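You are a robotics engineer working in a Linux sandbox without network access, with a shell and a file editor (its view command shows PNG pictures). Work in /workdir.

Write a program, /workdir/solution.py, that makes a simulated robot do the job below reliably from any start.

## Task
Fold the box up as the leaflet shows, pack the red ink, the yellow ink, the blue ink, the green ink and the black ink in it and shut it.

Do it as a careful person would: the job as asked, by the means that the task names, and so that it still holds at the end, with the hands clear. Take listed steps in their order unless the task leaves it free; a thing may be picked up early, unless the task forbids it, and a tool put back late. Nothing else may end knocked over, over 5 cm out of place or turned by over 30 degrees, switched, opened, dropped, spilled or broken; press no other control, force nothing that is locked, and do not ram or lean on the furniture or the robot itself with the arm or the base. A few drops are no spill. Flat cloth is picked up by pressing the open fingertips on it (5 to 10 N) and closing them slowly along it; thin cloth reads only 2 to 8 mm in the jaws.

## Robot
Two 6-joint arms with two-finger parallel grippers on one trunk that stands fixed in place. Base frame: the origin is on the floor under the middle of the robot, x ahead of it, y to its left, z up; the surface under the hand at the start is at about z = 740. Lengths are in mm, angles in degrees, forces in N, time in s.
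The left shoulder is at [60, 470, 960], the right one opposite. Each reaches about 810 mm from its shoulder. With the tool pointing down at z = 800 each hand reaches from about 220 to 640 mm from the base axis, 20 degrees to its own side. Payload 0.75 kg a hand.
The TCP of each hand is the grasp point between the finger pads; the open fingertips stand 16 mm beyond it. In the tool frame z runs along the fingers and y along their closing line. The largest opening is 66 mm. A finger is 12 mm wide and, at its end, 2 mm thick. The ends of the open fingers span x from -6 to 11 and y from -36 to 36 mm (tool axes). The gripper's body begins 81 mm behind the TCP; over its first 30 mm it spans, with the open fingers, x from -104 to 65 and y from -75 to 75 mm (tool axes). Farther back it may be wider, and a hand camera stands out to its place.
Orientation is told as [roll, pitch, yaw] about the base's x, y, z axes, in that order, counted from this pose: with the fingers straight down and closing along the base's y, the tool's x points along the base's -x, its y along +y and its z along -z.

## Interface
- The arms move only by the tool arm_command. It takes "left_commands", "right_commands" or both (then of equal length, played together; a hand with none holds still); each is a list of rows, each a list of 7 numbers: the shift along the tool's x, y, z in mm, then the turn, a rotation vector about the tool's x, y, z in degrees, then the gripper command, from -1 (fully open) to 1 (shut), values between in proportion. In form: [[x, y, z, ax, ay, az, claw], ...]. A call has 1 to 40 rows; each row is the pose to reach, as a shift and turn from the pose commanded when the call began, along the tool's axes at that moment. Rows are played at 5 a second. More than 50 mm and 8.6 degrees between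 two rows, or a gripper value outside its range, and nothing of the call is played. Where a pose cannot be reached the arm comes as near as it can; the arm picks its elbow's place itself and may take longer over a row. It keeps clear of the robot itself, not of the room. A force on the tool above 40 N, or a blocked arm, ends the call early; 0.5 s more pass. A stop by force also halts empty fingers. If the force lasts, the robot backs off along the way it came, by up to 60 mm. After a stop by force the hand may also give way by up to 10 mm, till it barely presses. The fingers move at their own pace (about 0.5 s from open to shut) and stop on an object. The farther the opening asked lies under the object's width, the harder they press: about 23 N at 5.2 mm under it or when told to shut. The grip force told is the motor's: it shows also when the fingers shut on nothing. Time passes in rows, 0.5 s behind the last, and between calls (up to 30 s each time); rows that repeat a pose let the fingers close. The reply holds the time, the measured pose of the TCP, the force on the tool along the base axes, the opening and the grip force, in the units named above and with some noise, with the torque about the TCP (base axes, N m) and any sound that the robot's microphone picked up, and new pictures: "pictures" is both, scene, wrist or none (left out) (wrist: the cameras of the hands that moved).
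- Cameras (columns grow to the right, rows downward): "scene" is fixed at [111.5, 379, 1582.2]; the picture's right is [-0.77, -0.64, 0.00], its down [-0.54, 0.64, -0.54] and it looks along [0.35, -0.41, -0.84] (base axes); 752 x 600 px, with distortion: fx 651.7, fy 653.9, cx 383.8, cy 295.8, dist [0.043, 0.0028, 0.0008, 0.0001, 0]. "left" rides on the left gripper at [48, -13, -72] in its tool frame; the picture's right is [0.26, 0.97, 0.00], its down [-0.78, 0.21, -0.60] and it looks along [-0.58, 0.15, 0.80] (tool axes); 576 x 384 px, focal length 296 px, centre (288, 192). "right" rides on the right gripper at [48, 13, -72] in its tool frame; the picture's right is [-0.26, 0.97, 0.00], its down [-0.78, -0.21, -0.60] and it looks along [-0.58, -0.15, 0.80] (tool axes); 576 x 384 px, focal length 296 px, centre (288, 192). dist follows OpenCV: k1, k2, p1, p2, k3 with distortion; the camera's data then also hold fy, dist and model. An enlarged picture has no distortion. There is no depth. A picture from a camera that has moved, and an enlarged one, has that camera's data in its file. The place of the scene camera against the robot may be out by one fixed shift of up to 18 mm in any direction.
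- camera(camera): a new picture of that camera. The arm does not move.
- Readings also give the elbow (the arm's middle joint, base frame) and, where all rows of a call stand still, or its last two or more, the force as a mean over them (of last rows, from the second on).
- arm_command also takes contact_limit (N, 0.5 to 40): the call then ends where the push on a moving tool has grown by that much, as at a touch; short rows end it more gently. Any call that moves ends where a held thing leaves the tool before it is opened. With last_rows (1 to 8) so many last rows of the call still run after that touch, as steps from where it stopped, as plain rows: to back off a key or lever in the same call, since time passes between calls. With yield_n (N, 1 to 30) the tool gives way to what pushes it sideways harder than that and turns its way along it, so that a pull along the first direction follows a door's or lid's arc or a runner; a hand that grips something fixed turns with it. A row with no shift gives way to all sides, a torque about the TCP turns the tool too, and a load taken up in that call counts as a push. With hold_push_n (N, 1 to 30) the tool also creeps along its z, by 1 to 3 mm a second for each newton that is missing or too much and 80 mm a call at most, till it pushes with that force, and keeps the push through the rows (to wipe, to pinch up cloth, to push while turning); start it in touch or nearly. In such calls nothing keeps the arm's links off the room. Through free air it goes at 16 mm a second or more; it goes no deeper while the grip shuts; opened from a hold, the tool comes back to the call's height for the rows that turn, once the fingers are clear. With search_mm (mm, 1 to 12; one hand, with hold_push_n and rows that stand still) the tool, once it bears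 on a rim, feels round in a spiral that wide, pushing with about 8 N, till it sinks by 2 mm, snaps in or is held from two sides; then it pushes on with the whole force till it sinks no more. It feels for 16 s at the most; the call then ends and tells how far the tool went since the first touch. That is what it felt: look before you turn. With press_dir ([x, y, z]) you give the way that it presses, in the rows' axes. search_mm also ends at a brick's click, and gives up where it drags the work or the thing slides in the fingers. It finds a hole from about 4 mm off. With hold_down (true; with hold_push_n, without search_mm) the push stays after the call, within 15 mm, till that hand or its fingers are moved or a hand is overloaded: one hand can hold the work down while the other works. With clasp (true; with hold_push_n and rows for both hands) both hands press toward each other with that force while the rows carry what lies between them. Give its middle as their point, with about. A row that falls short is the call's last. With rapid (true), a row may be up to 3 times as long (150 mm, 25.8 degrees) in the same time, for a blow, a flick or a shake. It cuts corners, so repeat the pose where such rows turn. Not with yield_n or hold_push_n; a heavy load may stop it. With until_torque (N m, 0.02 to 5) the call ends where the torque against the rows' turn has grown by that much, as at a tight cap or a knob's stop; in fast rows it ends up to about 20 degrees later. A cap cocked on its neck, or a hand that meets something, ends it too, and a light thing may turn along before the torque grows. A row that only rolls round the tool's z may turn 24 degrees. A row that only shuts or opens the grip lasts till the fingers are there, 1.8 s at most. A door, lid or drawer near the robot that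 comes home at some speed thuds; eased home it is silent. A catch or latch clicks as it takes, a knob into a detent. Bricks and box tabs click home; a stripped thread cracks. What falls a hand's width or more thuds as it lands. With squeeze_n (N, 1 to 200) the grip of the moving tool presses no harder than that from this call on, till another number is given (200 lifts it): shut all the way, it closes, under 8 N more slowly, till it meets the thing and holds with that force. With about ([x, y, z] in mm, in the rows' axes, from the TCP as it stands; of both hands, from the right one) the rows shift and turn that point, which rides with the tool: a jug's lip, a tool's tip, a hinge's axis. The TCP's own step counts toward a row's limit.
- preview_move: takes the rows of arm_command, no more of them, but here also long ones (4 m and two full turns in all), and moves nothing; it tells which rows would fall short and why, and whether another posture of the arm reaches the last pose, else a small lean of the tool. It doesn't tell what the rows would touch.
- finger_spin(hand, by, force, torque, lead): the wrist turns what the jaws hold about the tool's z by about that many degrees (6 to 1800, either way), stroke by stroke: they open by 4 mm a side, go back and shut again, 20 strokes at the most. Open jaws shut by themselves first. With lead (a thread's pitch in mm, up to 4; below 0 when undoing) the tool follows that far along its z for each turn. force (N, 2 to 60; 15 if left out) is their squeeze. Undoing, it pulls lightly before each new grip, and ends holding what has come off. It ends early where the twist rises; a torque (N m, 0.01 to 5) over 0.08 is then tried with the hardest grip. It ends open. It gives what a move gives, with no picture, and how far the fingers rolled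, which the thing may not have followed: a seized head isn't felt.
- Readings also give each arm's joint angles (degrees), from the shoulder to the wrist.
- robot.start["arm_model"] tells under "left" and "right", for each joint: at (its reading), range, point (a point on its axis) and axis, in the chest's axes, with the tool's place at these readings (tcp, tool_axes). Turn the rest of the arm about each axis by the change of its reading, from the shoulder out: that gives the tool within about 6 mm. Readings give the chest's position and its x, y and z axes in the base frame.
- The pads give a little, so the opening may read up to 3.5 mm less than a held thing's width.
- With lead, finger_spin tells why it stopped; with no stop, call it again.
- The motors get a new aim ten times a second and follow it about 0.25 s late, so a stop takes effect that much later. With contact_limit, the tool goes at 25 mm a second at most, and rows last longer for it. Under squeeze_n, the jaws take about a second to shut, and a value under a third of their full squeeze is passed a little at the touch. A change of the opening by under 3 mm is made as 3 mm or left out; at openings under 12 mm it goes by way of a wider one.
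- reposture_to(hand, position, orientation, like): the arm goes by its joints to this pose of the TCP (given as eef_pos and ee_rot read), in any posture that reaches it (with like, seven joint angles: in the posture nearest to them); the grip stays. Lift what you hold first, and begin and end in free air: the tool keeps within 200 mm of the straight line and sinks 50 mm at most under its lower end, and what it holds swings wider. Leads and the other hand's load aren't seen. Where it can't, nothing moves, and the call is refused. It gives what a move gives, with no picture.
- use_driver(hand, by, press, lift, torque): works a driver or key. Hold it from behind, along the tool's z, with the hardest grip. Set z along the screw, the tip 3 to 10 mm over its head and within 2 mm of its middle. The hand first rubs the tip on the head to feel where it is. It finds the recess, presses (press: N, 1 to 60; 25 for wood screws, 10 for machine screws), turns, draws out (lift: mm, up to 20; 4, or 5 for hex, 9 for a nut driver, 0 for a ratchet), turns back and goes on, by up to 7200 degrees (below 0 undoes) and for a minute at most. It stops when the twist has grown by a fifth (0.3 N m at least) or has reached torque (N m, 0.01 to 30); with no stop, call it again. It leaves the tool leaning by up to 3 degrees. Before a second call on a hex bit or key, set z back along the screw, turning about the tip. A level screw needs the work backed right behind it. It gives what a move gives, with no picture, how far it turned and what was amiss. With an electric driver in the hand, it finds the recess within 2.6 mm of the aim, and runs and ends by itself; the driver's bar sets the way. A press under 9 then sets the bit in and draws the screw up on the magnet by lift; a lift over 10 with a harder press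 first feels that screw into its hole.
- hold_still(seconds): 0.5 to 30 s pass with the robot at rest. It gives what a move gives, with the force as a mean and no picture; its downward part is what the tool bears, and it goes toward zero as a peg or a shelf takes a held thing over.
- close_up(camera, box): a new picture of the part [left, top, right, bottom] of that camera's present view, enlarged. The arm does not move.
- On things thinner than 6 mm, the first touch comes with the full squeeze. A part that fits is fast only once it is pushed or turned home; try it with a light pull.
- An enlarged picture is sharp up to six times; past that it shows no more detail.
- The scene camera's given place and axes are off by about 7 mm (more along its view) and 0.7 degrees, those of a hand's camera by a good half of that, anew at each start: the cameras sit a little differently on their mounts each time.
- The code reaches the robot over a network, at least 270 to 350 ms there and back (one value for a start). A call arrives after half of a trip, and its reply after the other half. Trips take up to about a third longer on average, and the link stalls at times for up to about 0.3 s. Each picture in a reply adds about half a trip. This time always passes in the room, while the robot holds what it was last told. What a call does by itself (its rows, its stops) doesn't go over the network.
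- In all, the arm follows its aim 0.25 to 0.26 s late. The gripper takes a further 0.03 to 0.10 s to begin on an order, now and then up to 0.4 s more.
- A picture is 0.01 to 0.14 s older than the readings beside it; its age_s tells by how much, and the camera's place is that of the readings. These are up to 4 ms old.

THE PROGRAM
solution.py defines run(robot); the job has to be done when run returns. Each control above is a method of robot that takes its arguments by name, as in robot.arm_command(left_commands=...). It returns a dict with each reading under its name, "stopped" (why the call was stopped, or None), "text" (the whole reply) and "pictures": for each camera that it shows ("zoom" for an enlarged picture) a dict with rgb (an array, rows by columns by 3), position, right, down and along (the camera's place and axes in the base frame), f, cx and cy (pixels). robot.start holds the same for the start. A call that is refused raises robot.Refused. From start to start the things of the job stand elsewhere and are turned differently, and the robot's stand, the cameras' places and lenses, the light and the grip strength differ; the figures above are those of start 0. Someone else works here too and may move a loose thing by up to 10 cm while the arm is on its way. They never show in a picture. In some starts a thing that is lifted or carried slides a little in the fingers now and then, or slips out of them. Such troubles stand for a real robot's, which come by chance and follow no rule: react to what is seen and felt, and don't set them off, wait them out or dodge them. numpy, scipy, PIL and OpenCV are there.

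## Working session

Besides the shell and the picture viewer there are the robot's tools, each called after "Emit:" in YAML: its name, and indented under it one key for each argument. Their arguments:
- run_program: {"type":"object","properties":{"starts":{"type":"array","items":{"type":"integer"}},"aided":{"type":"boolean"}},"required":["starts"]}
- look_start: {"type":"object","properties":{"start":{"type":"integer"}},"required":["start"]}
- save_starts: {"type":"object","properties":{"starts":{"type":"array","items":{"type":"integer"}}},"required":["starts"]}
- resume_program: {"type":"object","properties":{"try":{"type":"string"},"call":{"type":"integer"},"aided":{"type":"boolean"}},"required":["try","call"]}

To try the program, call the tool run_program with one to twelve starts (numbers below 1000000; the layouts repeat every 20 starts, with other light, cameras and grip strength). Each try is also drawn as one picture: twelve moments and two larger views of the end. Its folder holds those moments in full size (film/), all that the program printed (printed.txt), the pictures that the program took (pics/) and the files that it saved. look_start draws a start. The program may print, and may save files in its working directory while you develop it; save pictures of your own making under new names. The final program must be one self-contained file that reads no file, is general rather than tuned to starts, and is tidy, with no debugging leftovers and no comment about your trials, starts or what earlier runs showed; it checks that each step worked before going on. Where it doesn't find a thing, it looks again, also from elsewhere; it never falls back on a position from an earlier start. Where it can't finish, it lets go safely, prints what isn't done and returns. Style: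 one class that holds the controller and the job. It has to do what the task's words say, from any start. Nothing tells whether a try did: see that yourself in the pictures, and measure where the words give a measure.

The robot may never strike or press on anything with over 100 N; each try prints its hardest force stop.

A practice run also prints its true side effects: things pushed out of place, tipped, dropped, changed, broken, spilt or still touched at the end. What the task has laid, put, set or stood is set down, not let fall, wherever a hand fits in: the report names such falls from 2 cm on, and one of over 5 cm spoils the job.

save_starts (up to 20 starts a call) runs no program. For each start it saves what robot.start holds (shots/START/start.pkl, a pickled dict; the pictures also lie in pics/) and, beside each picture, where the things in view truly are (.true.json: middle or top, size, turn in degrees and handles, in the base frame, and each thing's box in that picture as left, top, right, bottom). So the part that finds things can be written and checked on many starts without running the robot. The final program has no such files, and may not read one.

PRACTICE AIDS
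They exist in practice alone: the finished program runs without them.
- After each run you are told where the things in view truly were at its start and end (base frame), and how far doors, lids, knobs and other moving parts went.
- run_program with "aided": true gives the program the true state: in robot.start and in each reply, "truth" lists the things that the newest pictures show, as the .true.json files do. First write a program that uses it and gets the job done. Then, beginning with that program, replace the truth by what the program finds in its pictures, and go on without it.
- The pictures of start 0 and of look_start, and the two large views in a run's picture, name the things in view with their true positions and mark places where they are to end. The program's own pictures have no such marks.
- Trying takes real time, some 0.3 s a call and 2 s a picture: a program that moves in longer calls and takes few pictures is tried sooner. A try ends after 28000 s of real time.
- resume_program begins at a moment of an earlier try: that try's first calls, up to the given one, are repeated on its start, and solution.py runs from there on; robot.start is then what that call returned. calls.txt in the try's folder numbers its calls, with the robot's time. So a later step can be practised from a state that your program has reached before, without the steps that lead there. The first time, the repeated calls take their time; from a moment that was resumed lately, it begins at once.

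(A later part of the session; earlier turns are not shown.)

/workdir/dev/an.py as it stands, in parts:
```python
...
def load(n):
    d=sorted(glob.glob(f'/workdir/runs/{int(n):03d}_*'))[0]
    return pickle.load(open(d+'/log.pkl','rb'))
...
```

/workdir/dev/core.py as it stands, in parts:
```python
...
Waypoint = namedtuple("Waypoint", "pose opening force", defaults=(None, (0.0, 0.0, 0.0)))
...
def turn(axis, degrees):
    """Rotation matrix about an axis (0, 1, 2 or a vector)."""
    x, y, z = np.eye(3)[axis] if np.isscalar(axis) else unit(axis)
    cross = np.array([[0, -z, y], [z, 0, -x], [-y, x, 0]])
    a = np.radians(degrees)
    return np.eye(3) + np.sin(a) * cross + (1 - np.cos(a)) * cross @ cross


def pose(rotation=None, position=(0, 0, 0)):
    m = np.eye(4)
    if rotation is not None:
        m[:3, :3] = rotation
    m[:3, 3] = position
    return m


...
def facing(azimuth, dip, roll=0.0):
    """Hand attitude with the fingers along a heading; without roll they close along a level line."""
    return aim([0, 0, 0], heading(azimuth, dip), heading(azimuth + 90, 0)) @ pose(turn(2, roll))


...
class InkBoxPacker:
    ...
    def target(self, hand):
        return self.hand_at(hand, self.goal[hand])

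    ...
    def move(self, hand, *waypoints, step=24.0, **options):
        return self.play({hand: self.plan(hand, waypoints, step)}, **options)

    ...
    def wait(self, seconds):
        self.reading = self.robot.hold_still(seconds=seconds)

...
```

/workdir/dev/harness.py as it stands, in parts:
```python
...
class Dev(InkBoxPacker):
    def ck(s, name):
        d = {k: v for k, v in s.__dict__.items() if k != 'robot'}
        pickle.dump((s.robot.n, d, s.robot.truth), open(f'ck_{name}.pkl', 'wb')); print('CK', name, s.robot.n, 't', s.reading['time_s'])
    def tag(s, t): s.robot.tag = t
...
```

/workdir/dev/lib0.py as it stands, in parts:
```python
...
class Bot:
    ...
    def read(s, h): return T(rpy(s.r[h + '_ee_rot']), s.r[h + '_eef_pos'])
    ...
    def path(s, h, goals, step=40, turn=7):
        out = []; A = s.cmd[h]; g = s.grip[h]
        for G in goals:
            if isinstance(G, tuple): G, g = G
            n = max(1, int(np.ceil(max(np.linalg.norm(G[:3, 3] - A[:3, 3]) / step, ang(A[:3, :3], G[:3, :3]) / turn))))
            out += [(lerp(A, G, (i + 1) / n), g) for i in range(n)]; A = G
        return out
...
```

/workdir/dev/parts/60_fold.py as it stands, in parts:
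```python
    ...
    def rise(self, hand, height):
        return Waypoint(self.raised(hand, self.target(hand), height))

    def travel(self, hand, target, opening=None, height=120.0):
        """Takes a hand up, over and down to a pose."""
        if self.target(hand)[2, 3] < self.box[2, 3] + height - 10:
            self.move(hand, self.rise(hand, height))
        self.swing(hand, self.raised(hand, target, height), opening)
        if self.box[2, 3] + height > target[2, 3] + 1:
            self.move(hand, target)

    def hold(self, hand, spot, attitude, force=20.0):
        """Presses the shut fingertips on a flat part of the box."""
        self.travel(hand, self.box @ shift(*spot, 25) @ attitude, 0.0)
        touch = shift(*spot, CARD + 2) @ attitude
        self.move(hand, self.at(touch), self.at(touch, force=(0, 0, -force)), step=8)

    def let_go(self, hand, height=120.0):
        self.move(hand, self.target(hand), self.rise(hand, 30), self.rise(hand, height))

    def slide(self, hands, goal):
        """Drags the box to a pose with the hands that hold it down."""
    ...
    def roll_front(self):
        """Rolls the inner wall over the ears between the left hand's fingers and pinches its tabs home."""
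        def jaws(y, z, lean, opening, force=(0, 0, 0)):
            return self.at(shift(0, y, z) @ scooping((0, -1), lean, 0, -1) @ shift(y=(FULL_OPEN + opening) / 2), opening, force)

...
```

```bash
cd /workdir/dev; cat parts/60_fold.py harness.py x7.py; cat x1.py
```

```text
    # ---------------------------------------------------------------- holding and sliding the box

    def at(self, local, opening=None, force=(0.0, 0.0, 0.0)):
        """A waypoint from a pose and a force in the box's frame."""
        return Waypoint(self.box @ local, opening, self.box[:3, :3] @ force)

    def within_reach(self, hand, target):
        """The pose, drawn toward the shoulder as far as the arm needs it to be."""
        wrist = apply(target @ inverse(self.tool[hand]), [0, 0, -WRIST_TO_TCP]) - self.shoulder[hand]
        excess = np.hypot(*wrist[:2]) - np.sqrt(max(592.0**2 - wrist[2] ** 2, 1.0))
        return shift(*(-max(excess, 0.0) * unit(wrist[:2]))) @ target

    def raised(self, hand, target, height):
        """The pose lifted to a height over the table."""
        lift = self.box[2, 3] + height - target[2, 3]
        return self.within_reach(hand, shift(z=lift) @ target) if lift > 0 else target

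    def rise(self, hand, height):
        return Waypoint(self.raised(hand, self.target(hand), height))

    def travel(self, hand, target, opening=None, height=120.0):
        """Takes a hand up, over and down to a pose."""
        if self.target(hand)[2, 3] < self.box[2, 3] + height - 10:
            self.move(hand, self.rise(hand, height))
        self.swing(hand, self.raised(hand, target, height), opening)
        if self.box[2, 3] + height > target[2, 3] + 1:
            self.move(hand, target)

    def hold(self, hand, spot, attitude, force=20.0):
        """Presses the shut fingertips on a flat part of the box."""
        self.travel(hand, self.box @ shift(*spot, 25) @ attitude, 0.0)
        touch = shift(*spot, CARD + 2) @ attitude
        self.move(hand, self.at(touch), self.at(touch, force=(0, 0, -force)), step=8)

    def let_go(self, hand, height=120.0):
        self.move(hand, self.target(hand), self.rise(hand, 30), self.rise(hand, height))

    def slide(self, hands, goal):
        """Drags the box to a pose with the hands that hold it down."""
        spots = {h: apply(inverse(self.box), self.where(h)[:3, 3]) for h in hands}
        lag = {h: np.zeros(3) for h in hands}
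        for _ in range(3):
            plans = {}
            for hand in hands:
                here, force = self.target(hand), self.force[hand]
                end = np.r_[(apply(goal, spots[hand]) + lag[hand])[:2], here[2, 3]]
                pull = 5.0 * unit(end - here[:3, 3] + 1e-6)
                plans[hand] = [Waypoint(pose(here[:3, :3], p), None, force + pull) for p in np.linspace(here[:3, 3], end, 11)[1:]]
                plans[hand].append(Waypoint(plans[hand][-1].pose, None, force))
            self.play({h: self.plan(h, plans[h], 40.0) for h in hands})
            short = {h: (apply(goal, spots[h]) - self.where(h)[:3, 3]) * [1, 1, 0] for h in hands}
            if max(np.linalg.norm(v) for v in short.values()) < 4.0:
                break
            lag = {h: np.clip(lag[h] + short[h], -12, 12) for h in hands}
        self.box = shift(*-np.mean(list(short.values()), 0)) @ goal

    def bring(self, x, y):
        """Drags the box with both hands to this place, with its front to the left."""
        goal = pose(turn(2, 180), [x, y, self.box[2, 3]])
        for _ in range(3):
            way = inverse(self.box) @ goal
            if np.linalg.norm(way[:2, 3]) < 8.0 and abs(yaw_of(way)) < 3.0:
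                return
            self.hold("left", (0, -150), facing(80, 58, 0), 11)
            self.hold("right", (0, 130), facing(285, 55, 0), 11)
            self.slide(HANDS, goal)
            self.let_go("right")
            self.let_go("left")
            self.find_box()
            print("brought", self.box[:2, 3] - goal[:2, 3], yaw_of(self.box))

    # ---------------------------------------------------------------- folding

    def crease_frame(self, name, station):
        """A frame on a crease: x along the flat panel, z the way it rises; in the box's frame."""
        parent, point, way, _ = PANELS[name]
        origin = np.where(np.abs(way) > 0, point, station)
        return pose(np.column_stack([[*way, 0], np.cross(UP, [*way, 0]), UP]), [*origin, 0])

    def scoop(self, hand, name, station, width, attitude, top, pry=26.0, opening=FULL_OPEN, under=True):
        """Pries a flat panel off the table with one finger, bends it past its place and lets the crease set."""
        frame = self.crease_frame(name, station)

        def point(x, z, push=0.0, lift=0.0):
            return self.at(shift(*apply(frame, [x, 0, z])) @ attitude, opening, frame[:3, :3] @ [-push, 0, lift])

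        def arc(radius, angle, inward=0.0, onward=0.0):
            c, s = np.cos(np.radians(angle)), np.sin(np.radians(angle))
            return point(radius * c, low + radius * s, inward * c + onward * s, onward * c - inward * s)

        self.travel(hand, point(width + (14 if under else 42), 50).pose, opening)
        self.find_box()
        self.move(hand, *([] if under else [point(width + 36, 28)]), point(width + 9, 8), point(width + 9, 0, lift=-2), step=9)
        low = (inverse(self.box) @ self.where(hand) @ inverse(attitude))[2, 3]
        self.trace(hand, "down", frame, attitude)
        self.move(hand, point(width + 9, low, 2, -3), point(width - 1, low, 4, -3), point(width - 1, low, 13, -3), step=3)
        self.trace(hand, "in", frame, attitude)
        self.move(hand, *[arc(width - 1, a, 13, min(5.0, 0.5 * a)) for a in np.linspace(0, pry, int(pry / 2.2))], step=6)
        self.trace(hand, "pried", frame, attitude)
        self.wait(1.5 if under else SETTING_TIME)
        self.trace(hand, "held", frame, attitude)
        if not under:
            self.move(hand, *[arc(width - 2, a) for a in np.linspace(pry, 45, 5)], point(width + 15, 40), point(width + 30, 70), step=14)
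            self.trace(hand, "away", frame, attitude)
            return
        self.move(hand, arc(width, pry - 2), arc(width + 10, pry - 6), point(width + 8, 8), point(width + 8, low + 1), step=9)
        self.trace(hand, "popped", frame, attitude)
        self.move(hand, point(width - 4, low + 1, 1), point(width - 5, low + 1, 4), step=5)
        self.trace(hand, "under", frame, attitude)
        radius = width - 15
        self.move(hand, *[arc(np.interp(a, [0, 50], [width - 6, radius]), a, np.interp(a, [30, 70], [5, 0]), 5.0 if a < 80 else 7.0)
                          for a in np.linspace(7, top, int(top / 7))], step=12)
        self.trace(hand, "top", frame, attitude)
        self.wait(SETTING_TIME)
        self.trace(hand, "set", frame, attitude)
        self.move(hand, *[arc(radius, a) for a in np.linspace(top, 90, 5)], point(25, radius + 4), point(30, 70), step=14)
        self.trace(hand, "away", frame, attitude)

    def fold_ear(self, side, end, stance, top):
        """Sweeps an ear round into the box with a finger of the right hand, low down, and lets the crease set."""
        name = "near" if side > 0 else "far"
        ear = f"{name} {'back' if end > 0 else 'front'} ear"
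        lean, tilt, finger, twist = stance

        def point(angle, push=0.0, gap=0.0, lift=0.0):
            panel = panel_poses({name + " side": 80.0, ear: angle})[ear]
            attitude = scooping((side, 0), np.interp(angle, [60, 130], [lean, -5]), tilt, finger, twist)
            inward = panel[:3, 2]
            lead = (apply(attitude, FINGER * [1, -finger, 1]) @ inward).max()
            tip = apply(panel, [side * 103.0, end * 114.0, 0.0]) - (lead + gap) * inward
            return self.at(shift(*tip[:2], 12.0 + lift) @ attitude, FULL_OPEN, push * inward)

        self.travel("right", point(0, gap=32, lift=55).pose, FULL_OPEN, 110)
        self.find_box()
        self.move("right", point(0, gap=20), point(0, gap=2), *[point(a, 3) for a in np.linspace(10, 40, 4)], step=10)
        self.trace("right", "40")
        self.move("right", *[point(a, 3) for a in np.linspace(50, 90, 5)], step=10)
        self.trace("right", "90")
        self.move("right", *[point(a, 3) for a in np.linspace(100, top, 5)], step=10)
        self.trace("right", "ear")
        self.wait(SETTING_TIME)
        self.move("right", *[point(a) for a in np.linspace(top - 15, 55, 6)], point(55, gap=10, lift=70), step=16)
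        self.trace("right", "away")

    def roll_front(self):
        """Rolls the inner wall over the ears between the left hand's fingers and pinches its tabs home."""
        def jaws(y, z, lean, opening, force=(0, 0, 0)):
            return self.at(shift(0, y, z) @ scooping((0, -1), lean, 0, -1) @ shift(y=(FULL_OPEN + opening) / 2), opening, force)

        self.travel("left", jaws(-135, 76, 45, 60).pose, 60.0)
        for w in [(-100, 76, 45, 60), (-75, 85, 45, 60), (-55, 83, 45, 58), (-41, 70, 42, 50), (-35, 54, 30, 44),
                  (-36, 42, 20, 38), (-42, 30, 11, 30), (-54, 21, 3, 18), (-64, 19, 0, 6)]:
            self.move("left", jaws(*w), step=6)
            self.trace("left", str(w))
        self.wait(2)
        self.move("left", jaws(-52, 19, 0, 32), jaws(-52, 90, 0, 32), step=12)
        self.trace("left", "open")


import pickle, traceback, time, os
np.set_printoptions(precision=1, suppress=True, linewidth=200)
class Spy:
    def __init__(s, robot, n0=0):
        s._r = robot; s.start = robot.start; s.Refused = robot.Refused; s.n = n0; s.log = []; s.truth = {}; s.tag = ''; s.job = None
        s.note('start', {}, robot.start)
    def note(s, name, kw, r):
        for t in r.get('truth', []) or []: s.truth[t['name']] = dict(t, n=s.n)
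        e = {k: v for k, v in r.items() if k != 'text'}; e.setdefault('pictures', {})
        extra = [l for l in r['text'].split('\n') if not l.startswith(('time_s', 'left_', 'right_', 'chest', 'left joints', 'right joints')) and 'times; it has' not in l and not l.startswith('stops so far')]
        if extra and name not in ('start', 'camera', 'close_up'): print('   !', s.n, s.tag, extra)
        e.update(tag=s.tag, call=name, n=s.n, extra=extra)
        j = s.job
        if j is not None: e.update(force=dict(j.force), angles=dict(getattr(j, 'angles', {})), opening=dict(j.opening), command=dict(j.command), goal={h: j.goal[h].copy() for h in HANDS}, lead={h: j.lead[h].copy() for h in HANDS}, box=None if j.box is None else j.box.copy())
        s.log.append(e)
    def __getattr__(s, name):
        f = getattr(s._r, name)
        def call(**kw):
            r = f(**kw); s.n += 1; s.note(name, kw, r); return r
        return call
class Dev(InkBoxPacker):
    def ck(s, name):
        d = {k: v for k, v in s.__dict__.items() if k != 'robot'}
        pickle.dump((s.robot.n, d, s.robot.truth), open(f'ck_{name}.pkl', 'wb')); print('CK', name, s.robot.n, 't', s.reading['time_s'])
    def tag(s, t): s.robot.tag = t
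    def true_box(s):
        b = s.robot.truth['box']; return pose(turn(2, b['yaw']), [*b['centre'][:2], 740])
    def ang(s):
        short = lambda n: ''.join(w[0] for w in n.split()[1:]) if n != 'box lid' else 'lid'
        return ' '.join(f"{short(n)}={t['now']:.0f}" + ('' if t['n'] == s.robot.n else '?') for n, t in sorted(s.robot.truth.items()) if 'now' in t and abs(t['now']) >= 0.5)
    def show(s, hand, note=''):
        W, G = inverse(s.box) @ s.where(hand), inverse(s.box) @ s.target(hand)
        print(s.robot.n, s.robot.tag, note, hand[0], 'at', W[:3, 3], 'err', W[:3, 3] - G[:3, 3], 'F', s.box[:3, :3].T @ s.reading[hand + '_force'], 'op', s.reading[hand + '_opening'])
    def snap(s, note='', c=(0, 0, 20), r=190):
        s.robot.tag = note or s.robot.tag
        s.scene_view(apply(s.box, np.array(c) + r * np.array([[1, 0, 0], [-1, 0, 0], [0, 1, 0], [0, -1, 0], [.7, .7, 0], [-.7, .7, 0], [.7, -.7, 0], [-.7, -.7, 0]])))
        b = s.robot.truth.get('box')
        print(s.robot.n, note, '|', s.ang(), '|', b and (b['centre'], b['yaw'], b['tilt']))
def run(robot):
    if RESUME:
        n, d, truth = pickle.loads(RESUME)
        spy = Spy(robot, n); job = Dev.__new__(Dev); job.__dict__.update(d); job.robot = spy; job.__dict__.setdefault('force', {h: np.zeros(3) for h in HANDS}); job.__dict__.setdefault('angles', {}); spy.truth = dict(truth, **spy.truth)
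    else:
        spy = Spy(robot); job = Dev(spy)
    spy.job = job
    try: experiment(job)
    except Exception: print(traceback.format_exc()[-1500:])
    finally:
        pickle.dump(spy.log, open('log.pkl', 'wb')); job.ck('end')
def _find_box(s, *a, **k):
    if getattr(s, 'dry', False): return
    s.wait(0.5)
    for h in HANDS: s.robot.camera(camera=h)
    s.scene_view(apply(s.box, [[x, y, z] for x in (-150, 150) for y in (-180, 260) for z in (0, 60)]))
    s.box = s.fix @ s.true_box()
def _trace(s, hand, note, frame=np.eye(4), attitude=np.eye(4)):
    if getattr(s, 'dry', False): return
    B = s.fix @ s.true_box(); W = inverse(frame) @ inverse(B) @ s.where(hand) @ inverse(attitude); d = inverse(s.box) @ B
    print(s.robot.n, note, W[:3, 3].round().astype(int), 'F', ((B @ frame)[:3, :3].T @ s.reading[hand + '_force']).round().astype(int), s.ang(), 'd(%.0f %.0f %.0f)' % (d[0, 3], d[1, 3], yaw_of(d)),
          'op%.0f/%.0f' % (s.reading[hand + '_opening'], s.reading[hand + '_finger_force']) if 1 < s.opening[hand] < 65 else '')
Dev.trace = _trace
if not hasattr(InkBoxPacker, 'find_box'): Dev.find_box = _find_box
def experiment(s):
    s.tag('F2'); s.move('left', s.rise('left', 100)); s.let_go('right', 40); s.hold('right', (0, 0), facing(270, 48, 90), 18)
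    s.move('right', Waypoint(s.target('right'), None, s.box[:3, :3] @ [0, -5, -18]))
    s.scoop('left', 'front wall', 0, 51, scooping((0, -1), 32, 0, -1), 0, 88, 66, False)
    s.ck('F2'); s.find_box()
def calib(s):
    s.box = s.true_box(); s.lays = [s.box.copy()]; s.calibration_views = []
    s.nominal_mount = dict(s.mount); s.camera_on_tips = {h: inverse(s.tool[h]) @ s.mount[h] for h in HANDS}
    s.park = {h: aim([330, sg * 430, 1000], heading(0, 90), [0, 1, 0]) for h, sg in (('left', 1), ('right', -1))}
    s.play({h: s.plan_swing(h, s.park[h]) for h in HANDS})
    for h, sg in (('left', -1), ('right', 1)):
        c = apply(s.box, [0, -40 if h == 'left' else 20, 0]); views = []
        az0 = np.degrees(np.arctan2(*(c - s.shoulder[h])[1::-1]))
        for az, dip, roll, dist in ((0, 70, 0, 230), (35, 55, 60, 170), (-40, 60, -70, 170), (0, 45, 100, 150), (20, 75, -100, 130), (-25, 50, 20, 120)):
            d = heading(az0 + sg * az, dip); M = aim(c, d, heading(az0 + sg * az + 90, 0)) @ pose(turn(2, sg * roll))
            M[:3, 3] = c - dist * unit(M[:3, :3] @ [-0.35, 0, 1])
            M[2, 3] = max(M[2, 3], 820)
            for k in range(20):
                try: s.tag('cal'); s.swing(h, M); break
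                except OutOfReach: M[:3, 3] -= 15 * heading(az0, 0)
            v = s.prepare(s.hand_view(h)); views.append(v)
            t0 = time.time()
            cam, v['match'], q = s.fit_camera(v, s.lays[0], search=12 if len(views) == 1 else 6); v['lay'] = 0
            E = inverse(v['pose']) @ cam
            if q > 0.5: s.calibration_views.append(v)
            rms, x = s.solve_calibration()
            print(h, k, 'q %.2f' % q, len(v['match'][0]), E[:3, 3], rotation_vector(E), 'rms %.2f' % rms, 'dt %.1f' % (time.time() - t0))
        s.tool[h] = shift(2.3, 0, FINGERTIP); s.mount[h] = s.nominal_mount[h]
        s.camera_on_tips[h] = s.fit_fingers(h, views); s.nominal_mount[h] = s.tool[h] @ s.camera_on_tips[h]
        rms, x = s.solve_calibration(); print(rms, x); print(s.tool[h][:3, 3])
        s.swing(h, s.park[h])
    s.box = s.lays[0]; print(s.box[:3, 3], yaw_of(s.box))
    for v in s.calibration_views:
        for k in ('rgb', 'red', 'warmth', 'dark'): v.pop(k)
def experiment(s):
    calib(s); s.ck('cal')
```

```bash
cd /workdir; cat dev/an.py dev/geom.py pr; ls runs/026_start11 runs/026_start11/pics | head -60; ls start0/pics; ls shots/0 shots/0/pics
```

```text
import sys,glob,pickle
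sys.path.insert(0,'/workdir/dev')
from lib0 import *
def load(n):
    d=sorted(glob.glob(f'/workdir/runs/{int(n):03d}_*'))[0]
    return pickle.load(open(d+'/log.pkl','rb'))
def proj(c,P):
    P=np.asarray(P,float); d=P-c['position']; z=d@c['along']; x=d@c['right']/z; y=d@c['down']/z
    if 'dist' in c:
        k1,k2,p1,p2,k3=c['dist']; r=x*x+y*y; f=1+k1*r+k2*r*r+k3*r**3
        x,y=x*f+2*p1*x*y+p2*(r+2*x*x),y*f+p1*(r+2*y*y)+2*p2*x*y
    return np.stack([c['cx']+c['f']*x,c['cy']+c.get('fy',c['f'])*y],-1)
def sheet(ims,cols,w=None,out='/workdir/v.png',labels=None):
    ims=[np.ascontiguousarray(i) for i in ims]
    if w: ims=[cv2.resize(i,(w,int(i.shape[0]*w/i.shape[1])),interpolation=cv2.INTER_AREA) for i in ims]
    H=max(i.shape[0] for i in ims); W=max(i.shape[1] for i in ims)
    S=np.zeros((H*((len(ims)+cols-1)//cols),W*cols,3),np.uint8)
    for k,i in enumerate(ims):
        i=i.copy()
        if labels: cv2.putText(i,str(labels[k]),(4,16),0,0.55,(255,0,255),2)
        S[k//cols*H:k//cols*H+i.shape[0],k%cols*W:k%cols*W+i.shape[1]]=i
    Image.fromarray(S).save(out)
def pics(L,cams=('zoom','left','right','scene')):
    return [(f"{i}:{e['tag']}",c,p) for i,e in enumerate(L) for c,p in e['pictures'].items() if c in cams]
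if __name__=='__main__':
    L=load(sys.argv[1]); cams=sys.argv[2].split(',')
    P=pics(L,cams)
    if len(sys.argv)>5: P=eval('P['+sys.argv[5]+']')
    sheet([p['rgb'] for _,_,p in P],int(sys.argv[3]),int(sys.argv[4]),labels=[t for t,_,_ in P])
import sys; sys.path.insert(0,'/workdir/dev')
from core import *
from scipy.spatial import cKDTree
def boxpts(x,y,z,st=9):
    g=[np.linspace(a,b,max(2,int(abs(b-a)/st)+1)) for a,b in (x,y,z)]
    P=np.stack(np.meshgrid(*g,indexing='ij'),-1); m=np.ones(P.shape[:3],bool); m[1:-1,1:-1,1:-1]=False
    return P[m]
def finger(o,s,b0=0):
    P=[]
    for b in np.r_[0,3,6,np.arange(10,76,6.5)]:
        if b<b0: continue
        for x in np.linspace(-4.8-.33*b,4.8+.36*min(b,68),2+int(b/12)):
            P+=[(x,s*(o/2+.09*b),-b),(x,s*(o/2+2.7+.33*min(b,65)),-b)]
    return np.array(P)
_c={}
def body(h,o):
    k=(h,round(o))
    if k not in _c:
        cy=-14 if h=='left' else 14
        _c[k]=np.vstack([boxpts((-24,20),(-75,75),(-125,-97)),boxpts((-28,24),(-26,26),(-150,-125)),boxpts((-32,28),(-36,36),(-235,-150),14),
          boxpts((-107,-60),(-24,24),(-152,-108)),boxpts((-60,-24),(-15,15),(-140,-115)),boxpts((42,64),(cy-11,cy+11),(-108,-84)),boxpts((20,42),(cy-4,cy+4),(-112,-98))]+
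          [boxpts((-22,20),(s*(o/2+3),s*(o/2+22)),(-97,-75)) for s in(-1,1)])
    return _c[k]
def cloud(h,o,b0=0): return np.vstack([body(h,o),finger(o,1,b0),finger(o,-1,b0)])
def forearm(j,h,q):
    e,w,_=j.links(h,q); return e+(w-e)*np.linspace(0,1,10)[:,None]
def env_clear(P,xl=565):
    plat=np.linalg.norm(np.maximum(np.c_[P[:,0]-182,P[:,2]-835,800-P[:,2]],0),axis=1)
    leaf=-(P[:,0]-xl)*np.cos(np.radians(25))+(P[:,2]-740)*np.sin(np.radians(25))
    return plat.min(),leaf.min()
class Mock:
    class Refused(Exception): pass
    def __init__(s,job,start): s.j=job; s.start=start; s.t=0; s.worst={}
    def reply(s):
        j=s.j; r=dict(stopped=None,text='',time_s=s.t,pictures={})
        for h in HANDS:
            M=j.links(h,j.goal[h])[2]; r[h+'_eef_pos']=M[:3,3]; r[h+'_ee_rot']=Rotation.from_matrix(M[:3,:3]@np.diag([-1.,1,-1])).as_euler('xyz',degrees=True)
            q=j.goal[h]*JOINT_SIGN[h]; r[h+'_joint angles']=[q[0],q[1],0,*q[2:]]; r[h+'_force']=np.zeros(3); r[h+'_opening']=j.opening[h]; r[h+'_finger_force']=0
        return r
    def arm_command(s,**k):
        for key in ('left_commands','right_commands'):
            if key in k:
                R=[np.eye(4)]+[small_pose(np.array(r[:6])) for r in k[key]]
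                for a,b in zip(R,R[1:]):
                    w=inverse(a)@b
                    if np.linalg.norm(w[:3,3])>50 or np.linalg.norm(rotation_vector(w))>8.6: print('ROW LIMIT',key,np.linalg.norm(w[:3,3]),np.linalg.norm(rotation_vector(w)))
        s.t+=.9+.2*len(k.get('left_commands',k.get('right_commands'))); return s.reply()
    def hold_still(s,seconds): s.t+=seconds+.4; return s.reply()
    def reposture_to(s,**k): s.t+=2; return s.reply()
def dry(xl):
    import pickle
    ns={'__name__':'sol'}; exec(open('/workdir/solution.py').read(),ns)
    Dev=ns['Dev']; n,d,truth=pickle.loads(ns['RESUME']); j=Dev.__new__(Dev); j.__dict__.update(d); j.__dict__.setdefault('force',{h:np.zeros(3) for h in HANDS}); j.__dict__.setdefault('angles',{})
    m=Mock(j,dict(j.reading,pictures={},text='')); spy=ns['Spy'](m,n); spy.truth=truth; j.robot=spy; spy.job=j
    Dev.snap=lambda *a,**k: None; Dev.hand_view=lambda *a,**k: None; Dev.show=lambda *a,**k: None; Dev.ck=lambda *a,**k: None; j.dry=True
    play=Dev.play; worst={}; at={}
    def chk(s,plans,**k):
        n=max(map(len,plans.values())); prev=dict(s.goal)
        for i in range(n):
            C={};w={}
            for h in HANDS:
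                q,o=plans[h][min(i,len(plans[h])-1)][:2] if h in plans else (s.goal[h],s.opening[h])
                M=s.hand_at(h,q); C[h]=apply(M,cloud(h,o)); F=forearm(s,h,q)
                if h in plans:
                    a=env_clear(C[h],xl); b=env_clear(F,xl)
                    w[h[0]+'plat']=min(a[0],b[0]-40); w[h[0]+'leaf']=min(a[1],b[1]-40); w[h[0]+'low']=apply(M,body(h,o))[:,2].min()-740
                    w[h[0]+'q5']=abs(q[4]); w[h[0]+'-dq']=-abs(q-prev[h]).max(); prev[h]=q
            w['hands']=cKDTree(C['left']).query(C['right'])[0].min()
            W=worst.setdefault(spy.tag,{})
            for k_,v in w.items():
                if v<W.get(k_,1e9): W[k_]=v; hh='left' if k_[0]=='l' else 'right' if k_[0]=='r' else list(plans)[0]; at[spy.tag,k_]=apply(inverse(s.box),s.hand_at(hh,prev[hh])[:3,3]).round().astype(int).tolist()
        return play(s,plans,**k)
    Dev.play=chk
    ns['print']=lambda *a,**k: None
    try: ns['experiment'](j)
    except Exception:
        import traceback; print(spy.tag,traceback.format_exc()[-500:])
    for t,w in worst.items(): print(t,' '.join(f'{k}={v:.0f}'+(str(at[t,k]) if v<20 else '') for k,v in w.items() if (v<-12 if 'dq' in k else v<(20 if 'q5' in k else 45))))
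    print('time',round(m.t))
if __name__=='__main__': dry(float(sys.argv[1]) if len(sys.argv)>1 else 585)
#!/bin/bash
d=$(ls -d /workdir/runs/$(printf %03d $1)_* | head -1); grep -v '^\.\.\.\.' $d/printed.txt | grep -v '^$' | cut -c1-${2:-260}
runs/026_start11:
calls.txt
ck_F2.pkl
ck_end.pkl
film
film.png
log.pkl
pics
printed.txt
solution.py

runs/026_start11/pics:
294_left.json
294_left.png
295_right.json
295_right.png
296_zoom.json
296_zoom.png
304_left.json
304_left.png
305_right.json
305_right.png
306_zoom.json
306_zoom.png
000_left.json
000_left.png
000_right.json
000_right.png
000_scene.json
000_scene.png
shots/0:
pics
start.pkl

shots/0/pics:
000_left.json
000_left.png
000_left.true.json
000_right.json
000_right.png
000_right.true.json
000_scene.json
000_scene.png
000_scene.true.json
```

View /workdir/start0/pics/000_scene.png

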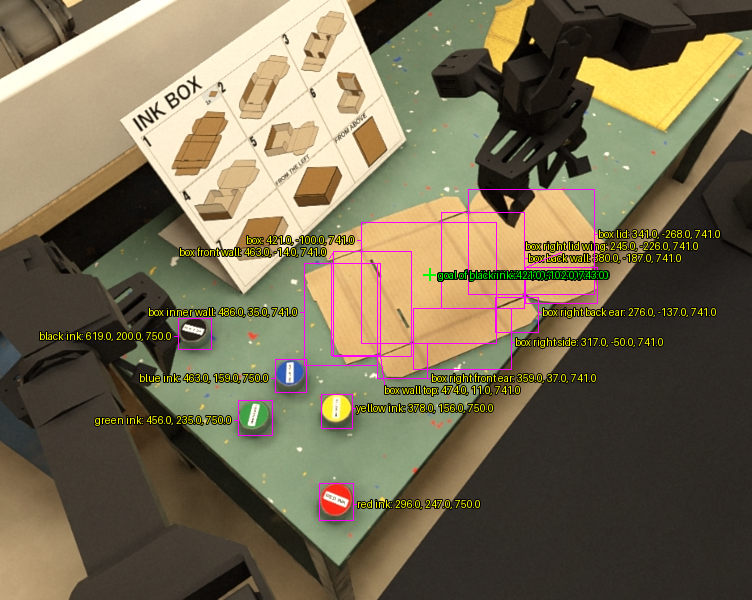

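```bash
cd /workdir/dev; python3 an.py 26 zoom,left,right 3 600; ../pr 26 | tail -30
```

```text
247 down [62  1  1] F [15  8 13] iw=9 lbe=84 lfe=86 llw=1? ls=66 rbe=87 rfe=82 rlw=1? rs=67 wt=52 d(0 0 -0) 
248 in [50  0  2] F [21  5  4] fw=1 iw=9 lbe=84 lfe=86 llw=1? ls=66 rbe=87 rfe=82 rlw=1? rs=67 wt=58 d(-0 -1 -0) 
249 pried [14  5 21] F [19  8  3] fw=61 iw=9 lbe=84 lfe=86 llw=1? ls=66 rbe=87 rfe=82 rlw=1? rs=67 wt=51 d(0 0 -0) 
250 held [13  5 21] F [14  5  2] fw=61 iw=9 lbe=84 lfe=86 llw=1? ls=66 rbe=87 rfe=82 rlw=1? rs=67 wt=51 d(-0 -1 -0) 
251 away [80  0 69] F [-10  -6  -4] fw=33 iw=9 lbe=84 lfe=86 llw=1? ls=66 rbe=87 rfe=82 rlw=1? rs=67 wt=51 d(-0 -1 -0) 
CK F2 251 t 536.0
CK end 255 t 537.3
```

View /workdir/v.png

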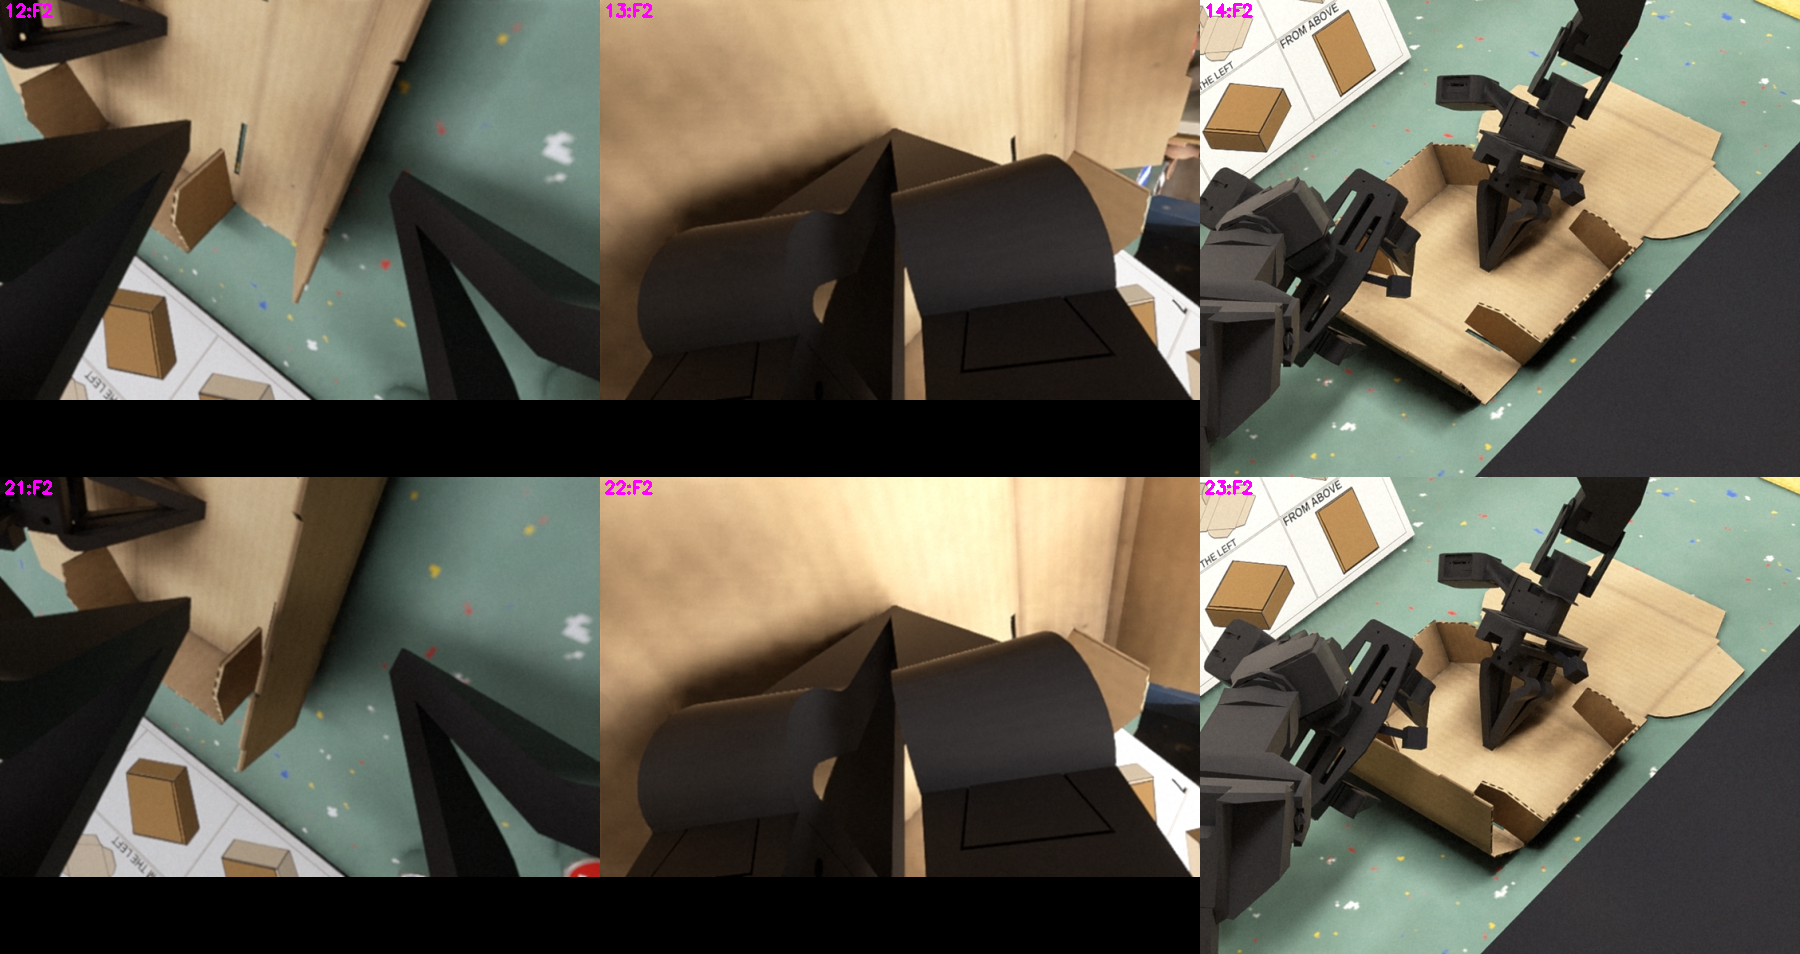

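```bash
cd /workdir/dev; python3 - <<'E'
s=open('parts/60_fold.py').read()
i=s.index('        self.travel("left", jaws(-135')
s=s[:i]+'''        self.travel("left", jaws(-130, 64, 15, 60).pose, 60.0)
        self.find_box()
        for w in [(-113, 64, 15, 60), (-94, 72, 18, 60), (-70, 76, 20, 60), (-45, 71, 25, 58), (-36, 58, 25, 50), (-35, 46, 22, 43),
                  (-39, 35, 16, 37), (-47, 27, 8, 28), (-57, 22, 2, 17), (-64, 21, 0, 6)]:
            self.move("left", jaws(*w), step=6)
            self.trace("left", str(w))
        self.wait(2)
        self.trace("left", "pinched")
        self.move("left", jaws(-52, 21, 0, 32), jaws(-52, 90, 0, 32), step=12)
        self.trace("left", "open")
'''
open('parts/60_fold.py','w').write(s)
E
cat > x7.py <<'E'
def experiment(s):
    s.tag('drag'); s.move('left', s.rise('left', 110)); s.move('right', Waypoint(s.target('right'), None, (0, 0, -12)))
    s.slide(['right'], pose(turn(2, 180), [340, -100, 740]))
    s.let_go('right', 40); s.find_box(); s.hold('right', (0, 35), facing(270, 48, 90), 18); s.ck('F2b')
    s.tag('F3'); s.roll_front()
    s.ck('F3'); s.find_box()
E
python3 build.py x7.py 26 F2 && python3 geom.py
```

```text
resume 026_start11 call 251
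drag hands=20[2, 1, 120] rlow=27
F3 hands=36
time 37
```

Emit:
resume_program:
  try: "026_start11"
  call: 251
  aided: true

```text
start 11: the program ran to its end; ended at 585 s after 35 calls; force stops 0; side effects: inkbox is still touched; picture: runs/027_start11/film.png
truly, at the start (base frame, mm): box middle [357.0, -140.0, 741.0], turned -172.0 degrees; red ink middle [418.0, 112.0, 750.0], turned 122.0 degrees; box inside top [357.0, -141.0, 743.0], turned -172.0 degrees; yellow ink middle [327.0, 200.0, 750.0], turned 66.0 degrees; blue ink middle [513.0, 68.0, 750.0], turned 91.0 degrees; green ink middle [403.0, 196.0, 750.0], turned -58.0 degrees; box front wall middle [343.0, -45.0, 741.0], turned to -0.0 degrees (shut 90.0, open 0.0); box wall top middle [339.0, -18.0, 741.0], turned to -0.0 degrees (shut 90.0, open 0.0); box inner wall middle [335.0, 9.0, 741.0], turned to 0.0 degrees (shut 90.0, open 0.0); box right front ear middle [229.0, -59.0, 741.0], turned to -0.0 degrees (shut 90.0, open 0.0); box right side middle [242.0, -156.0, 741.0], turned to 0.0 degrees (shut 90.0, open 0.0); box left front ear middle [457.0, -27.0, 741.0], turned to -0.0 degrees (shut 90.0, open 0.0); box left side middle [471.0, -123.0, 741.0], turned to 0.0 degrees (shut 90.0, open 0.0); box back wall middle [370.0, -234.0, 741.0], turned to -0.0 degrees (shut 90.0, open 0.0); box right back ear middle [256.0, -250.0, 741.0], turned to 0.0 degrees (shut 90.0, open 0.0); box left back ear middle [484.0, -218.0, 741.0], turned to 0.0 degrees (shut 90.0, open 0.0)
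truly, at the end (base frame, mm): box middle [340.0, -101.0, 741.0], turned -180.0 degrees; red ink middle [418.0, 112.0, 750.0], turned 122.0 degrees; box inside top [340.0, -102.0, 743.0], turned -180.0 degrees; yellow ink middle [327.0, 200.0, 750.0], turned 66.0 degrees; blue ink middle [513.0, 68.0, 750.0], turned 91.0 degrees; green ink middle [403.0, 196.0, 750.0], turned -58.0 degrees; black ink middle [572.0, 154.0, 750.0], turned 37.0 degrees; box inner wall middle [340.0, -13.0, 808.0], turned to 8.9 degrees (shut 90.0, open 0.0); box back wall middle [340.0, -196.0, 741.0], turned to 0.2 degrees (shut 90.0, open 0.0); box wall top middle [339.0, -2.0, 784.0], turned to 52.2 degrees (shut 90.0, open 0.0); box left back ear middle [412.0, -171.0, 772.0], turned to 83.7 degrees (shut 90.0, open 0.0); box right back ear middle [268.0, -171.0, 772.0], turned to 86.5 degrees (shut 90.0, open 0.0); box front wall middle [340.0, -15.0, 761.0], turned to 54.6 degrees (shut 90.0, open 0.0); box left front ear middle [409.0, -30.0, 772.0], turned to 86.5 degrees (shut 90.0, open 0.0); box right front ear middle [269.0, -29.0, 773.0], turned to 82.9 degrees (shut 90.0, open 0.0); box left side middle [438.0, -100.0, 765.0], turned to 74.8 degrees (shut 90.0, open 0.0)
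truly, parts that move: box front wall turns from 90 (shut) to 0 (open) degrees: -0 at the start, -0 to 96.5 on the way, 54.6 at the end; box wall top turns from 90 (shut) to 0 (open) degrees: -0 at the start, -0 to 72.3 on the way, 52.2 at the end; box inner wall turns from 90 (shut) to 0 (open) degrees: 0 at the start, 0 to 15 on the way, 8.9 at the end; box right front ear turns from 90 (shut) to 0 (open) degrees: -0 at the start, -0 to 139.6 on the way, 82.9 at the end; box right side turns from 90 (shut) to 0 (open) degrees: 0 at the start, 0 to 67 on the way, 67 at the end; box left front ear turns from 90 (shut) to 0 (open) degrees: -0 at the start, -0 to 139.3 on the way, 86.5 at the end; box left side turns from 90 (shut) to 0 (open) degrees: 0 at the start, 0 to 80.8 on the way, 74.8 at the end; box back wall turns from 90 (shut) to 0 (open) degrees: -0 at the start, -0.2 to 0.2 on the way, 0.2 at the end
CK F2b 264 t 555.3
271 (-113, 64, 15, 60) [   0 -143   56] F [ 5 -9  1] fw=32 iw=9 lbe=84 lfe=86 llw=1? ls=66 rbe=86 rfe=82 rlw=1? rs=67? wt=56 d(0 0 -0) op60/0
272 (-94, 72, 18, 60) [  -1 -123   61] F [ 6 -9  2] fw=47 iw=9 lbe=84 lfe=86 llw=1? ls=66 rbe=86 rfe=82 rlw=1? rs=67? wt=58 d(0 0 -0) op60/0
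273 (-70, 76, 20, 60) [   0 -100   64] F [  7 -10   2] fw=58 iw=10 lbe=84 lfe=86 llw=1? ls=66 rbe=86 rfe=82 rlw=1? rs=67? wt=66 d(0 0 -0) op60/0
274 (-45, 71, 25, 58) [ -1 -72  59] F [ 4 -8  4] fw=74 iw=11 lbe=84 lfe=101 llw=1? ls=67 rbe=86 rfe=100 rlw=1? rs=67? wt=67 d(0 0 -0) op60/0
275 (-36, 58, 25, 50) [ -1 -57  53] F [  5 -10   6] fw=82 iw=13 lbe=84 lfe=117 llw=1? ls=71 rbe=86 rfe=116 rlw=1? rs=67? wt=69 d(0 0 -0) op50/2
276 (-35, 46, 22, 43) [ -2 -51  49] F [  7 -10   8] fw=94 iw=12 lbe=84 lfe=132 llw=1? ls=78 rbe=86 rfe=131 rlw=1? rs=67? wt=67 d(0 0 -0) op44/3
277 (-39, 35, 16, 37) [ -2 -50  49] F [  9 -15  15] fw=96 iw=13 lbe=84 lfe=136 llw=1? ls=80 rbe=86 rfe=135 rlw=1? rs=67? wt=66 d(0 0 -0) op40/8
278 (-47, 27, 8, 28) [ -2 -51  51] F [  9 -17  21] fw=95 iw=15 lbe=84 lfe=136 llw=1? ls=80 rbe=86 rfe=136 rlw=1? rs=67? wt=65 d(0 0 -0) op37/17
279 (-57, 22, 2, 17) [ -4 -52  53] F [  7 -11  19] fw=96 iw=9 lbe=84 lfe=138 llw=1? ls=79 rbe=86 rfe=139 rlw=1? rs=67? wt=68 d(0 0 -0) op17/1
280 (-64, 21, 0, 6) [ -4 -52  53] F [ 6 -9 18] fw=96 iw=7 lbe=84 lfe=139 llw=1? ls=80 rbe=86 rfe=139 rlw=1? rs=67? wt=72 d(0 0 -0) op7/3
281 pinched [ -4 -52  53] F [ 5 -8 20] fw=96 iw=7 lbe=84 lfe=139 llw=1? ls=81 rbe=86 rfe=140 rlw=1? rs=67? wt=72 d(0 0 -0) op7/3
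282 open [ -2 -71  88] F [-1 -1 -6] fw=55 iw=9 lbe=84 lfe=87 llw=1? ls=75 rbe=86 rfe=83 rlw=1? rs=67? wt=52 d(0 1 -0) op32/0
CK F3 282 t 581.9
CK end 286 t 583.2
```

```bash
cd /workdir; grep -h -E "[lr]s=1[2-4][0-9]" runs/0*/printed.txt | cut -c1-200 | head -30; python3 - <<'E'
import sys; sys.path.insert(0,'/workdir/dev')
from an import *
L=load(27)
for t in L[-1]['truth'][:3]+[t for t in L[-1]['truth'] if 'side' in t['name']]: print(t)
E
cd dev; cat x6.py x8.py
```

```text
held160 [-75.3  25.2] [-3.2 11.2] lbe=-1 lfe=-1 ls=135 bx 5
again [-63.9  29.6] [-6.9  4.9] lbe=-1 lfe=-1 ls=135
held 15 [-63.6  29.4] [-3.2  4. ] lbe=-2 lfe=-3 ls=136
160 [-65.3  26.8] [-4.4 12.9] lbe=-4 lfe=-4 ls=137
180 [-67.3  22.6] [ 1.2 21.8] lbe=-12 lfe=-12 ls=141
more [-69.4  19.6] [-2.7 28. ] lbe=-21 lfe=-21 ls=144
more [-70.7  17.4] [-0.7 37. ] lbe=-28 lfe=-28 ls=147
69 top [-15   6  26] F [12  6  1] ls=126 d(6 2 -3) 
70 set [-16   6  27] F [ 9  3 -1] ls=127 d(6 2 -3) 
126 30 [ -78 -107   27] F [-11  -6  -4] bw=1 fw=-3 iw=2 lfe=6 ls=124 wt=1 d(0 0 -0) 
127 45 [ -70 -102   32] F [-14  -9   0] bw=1 fw=-5 iw=2 lbe=-1 lfe=7 ls=130 rbe=1 wt=1 d(0 0 -0) 
128 a | bw=1 fw=-5 iw=2 lbe=-1 lfe=7 ls=130 rbe=1 wt=1 | ([373.0, -138.0, 743.0], -176.0, 1)
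130 60 [-67 -94  37] F [-14 -10   1] bw=1 fw=-5 iw=2 lbe=-2 lfe=7 ls=131 rbe=1 wt=1 d(0 0 -0) 
131 75 [-62 -82  38] F [-12  -5   1] lbe=-1 ls=136 rbe=1 d(1 -0 -0) 
132 90 [-61 -72  36] F [-14 -11  -2] lbe=-3 lfe=-5 ls=138 rbe=1 d(2 -0 -0) 
98 top [-11  -5  25] F [7 3 8] fw=1 ls=73 rs=122 d(-9 -3 5) 
99 set [-13  -5  25] F [6 2 6] fw=1 ls=73 rs=126 d(-9 -3 5) 
{'name': 'box', 'centre': [340.0, -101.0, 741.0], 'size': [183.0, 143.0, 3.0], 'yaw': -180.0, 'tilt': 0, 'foot_top_z': [740.0, 743.0]}
{'name': 'red ink', 'centre': [418.0, 112.0, 750.0], 'size': [42.0, 42.0, 21.0], 'yaw': 122.0, 'tilt': 0, 'foot_top_z': [740.0, 761.0]}
{'name': 'box inside', 'top': [340.0, -102.0, 743.0], 'size': [156.0, 106.0], 'yaw': -180.0}
{'name': 'box inside', 'top': [340.0, -102.0, 743.0], 'size': [156.0, 106.0], 'yaw': -180.0}
{'name': 'box left side', 'centre': [438.0, -100.0, 765.0], 'moves': 'turns', 'axis': [0.0, -1.0, 0.0], 'pivot': [431.0, -100.0, 741.0], 'now': 74.8, 'shut_open': [90.0, 0.0]}
def B(x, y, yaw=180): return pose(turn(2, yaw), [x, y, 740])
def experiment(s):
    s.fix = s.box @ inverse(s.true_box())
    for h in HANDS: s.anchor(h)
    s.tag('drag')
    s.hold('left', (0, -150), facing(80, 62, 0), 10); s.hold('right', (0, 70), facing(225, 70, 0), 10)
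    s.slide(HANDS, B(360, -140)); s.trace('left', 'slid')
    s.let_go('right'); s.let_go('left'); s.find_box(); print(s.box[:3, 3], yaw_of(s.box))
    s.tag('far'); s.hold('left', (15, -50), facing(100, 53, 90))
    s.scoop('right', 'far side', 30, 48.3, scooping((-1, 0), 15, 0, -1), 134)
    s.ck('far')
    s.move('right', s.rise('right', 120)); s.find_box()
    s.tag('slide'); s.slide(['left'], B(425, -140)); s.trace('left', 'slid')
    s.tag('near'); s.scoop('right', 'near side', 52, 48.3, scooping((1, 0), 15, -4, -1, 20), 134)
    s.move('right', s.rise('right', 120)); s.find_box()
    s.tag('slide2'); s.slide(['left'], B(365, -140)); s.trace('left', 'slid'); s.find_box()
    s.ck('sides')
def experiment(s):
    hand, width = 'right', 48.3
    frame = s.crease_frame('near side', 52); attitude = scooping((1, 0), 12, 3, -1, 15)
    def point(x, z, push=0.0, lift=0.0):
        return s.at(shift(*apply(frame, [x, 0, z])) @ attitude, FULL_OPEN, frame[:3, :3] @ [-push, 0, lift])
    def arc(radius, angle, inward=0.0, onward=0.0):
        c, n = np.cos(np.radians(angle)), np.sin(np.radians(angle))
        return point(radius * c, low + radius * n, inward * c + onward * n, onward * c - inward * n)
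    def tr(n): s.trace(hand, n, frame, attitude); print('      L', s.reading['left_force'], s.robot.truth['box']['tilt'], s.robot.truth['box right side']['now'], s.robot.truth['box right side']['centre'])
    low = (inverse(s.box) @ s.where(hand) @ inverse(attitude))[2, 3]
    s.move('left', Waypoint(s.target('left'), None, (-8, 0, -22)))
    s.move(hand, point(width + 8, low, 2, -3), point(width - 1, low, 4, -3), point(width - 1, low, 13, -3), step=3); tr('in')
    for a in range(0, 37, 3):
        s.move(hand, arc(width - 1, a, 13, min(3, a * .3)), step=2); tr(str(a))
    s.move(hand, arc(width, 36), arc(width + 10, 30), step=9); tr('off')
```

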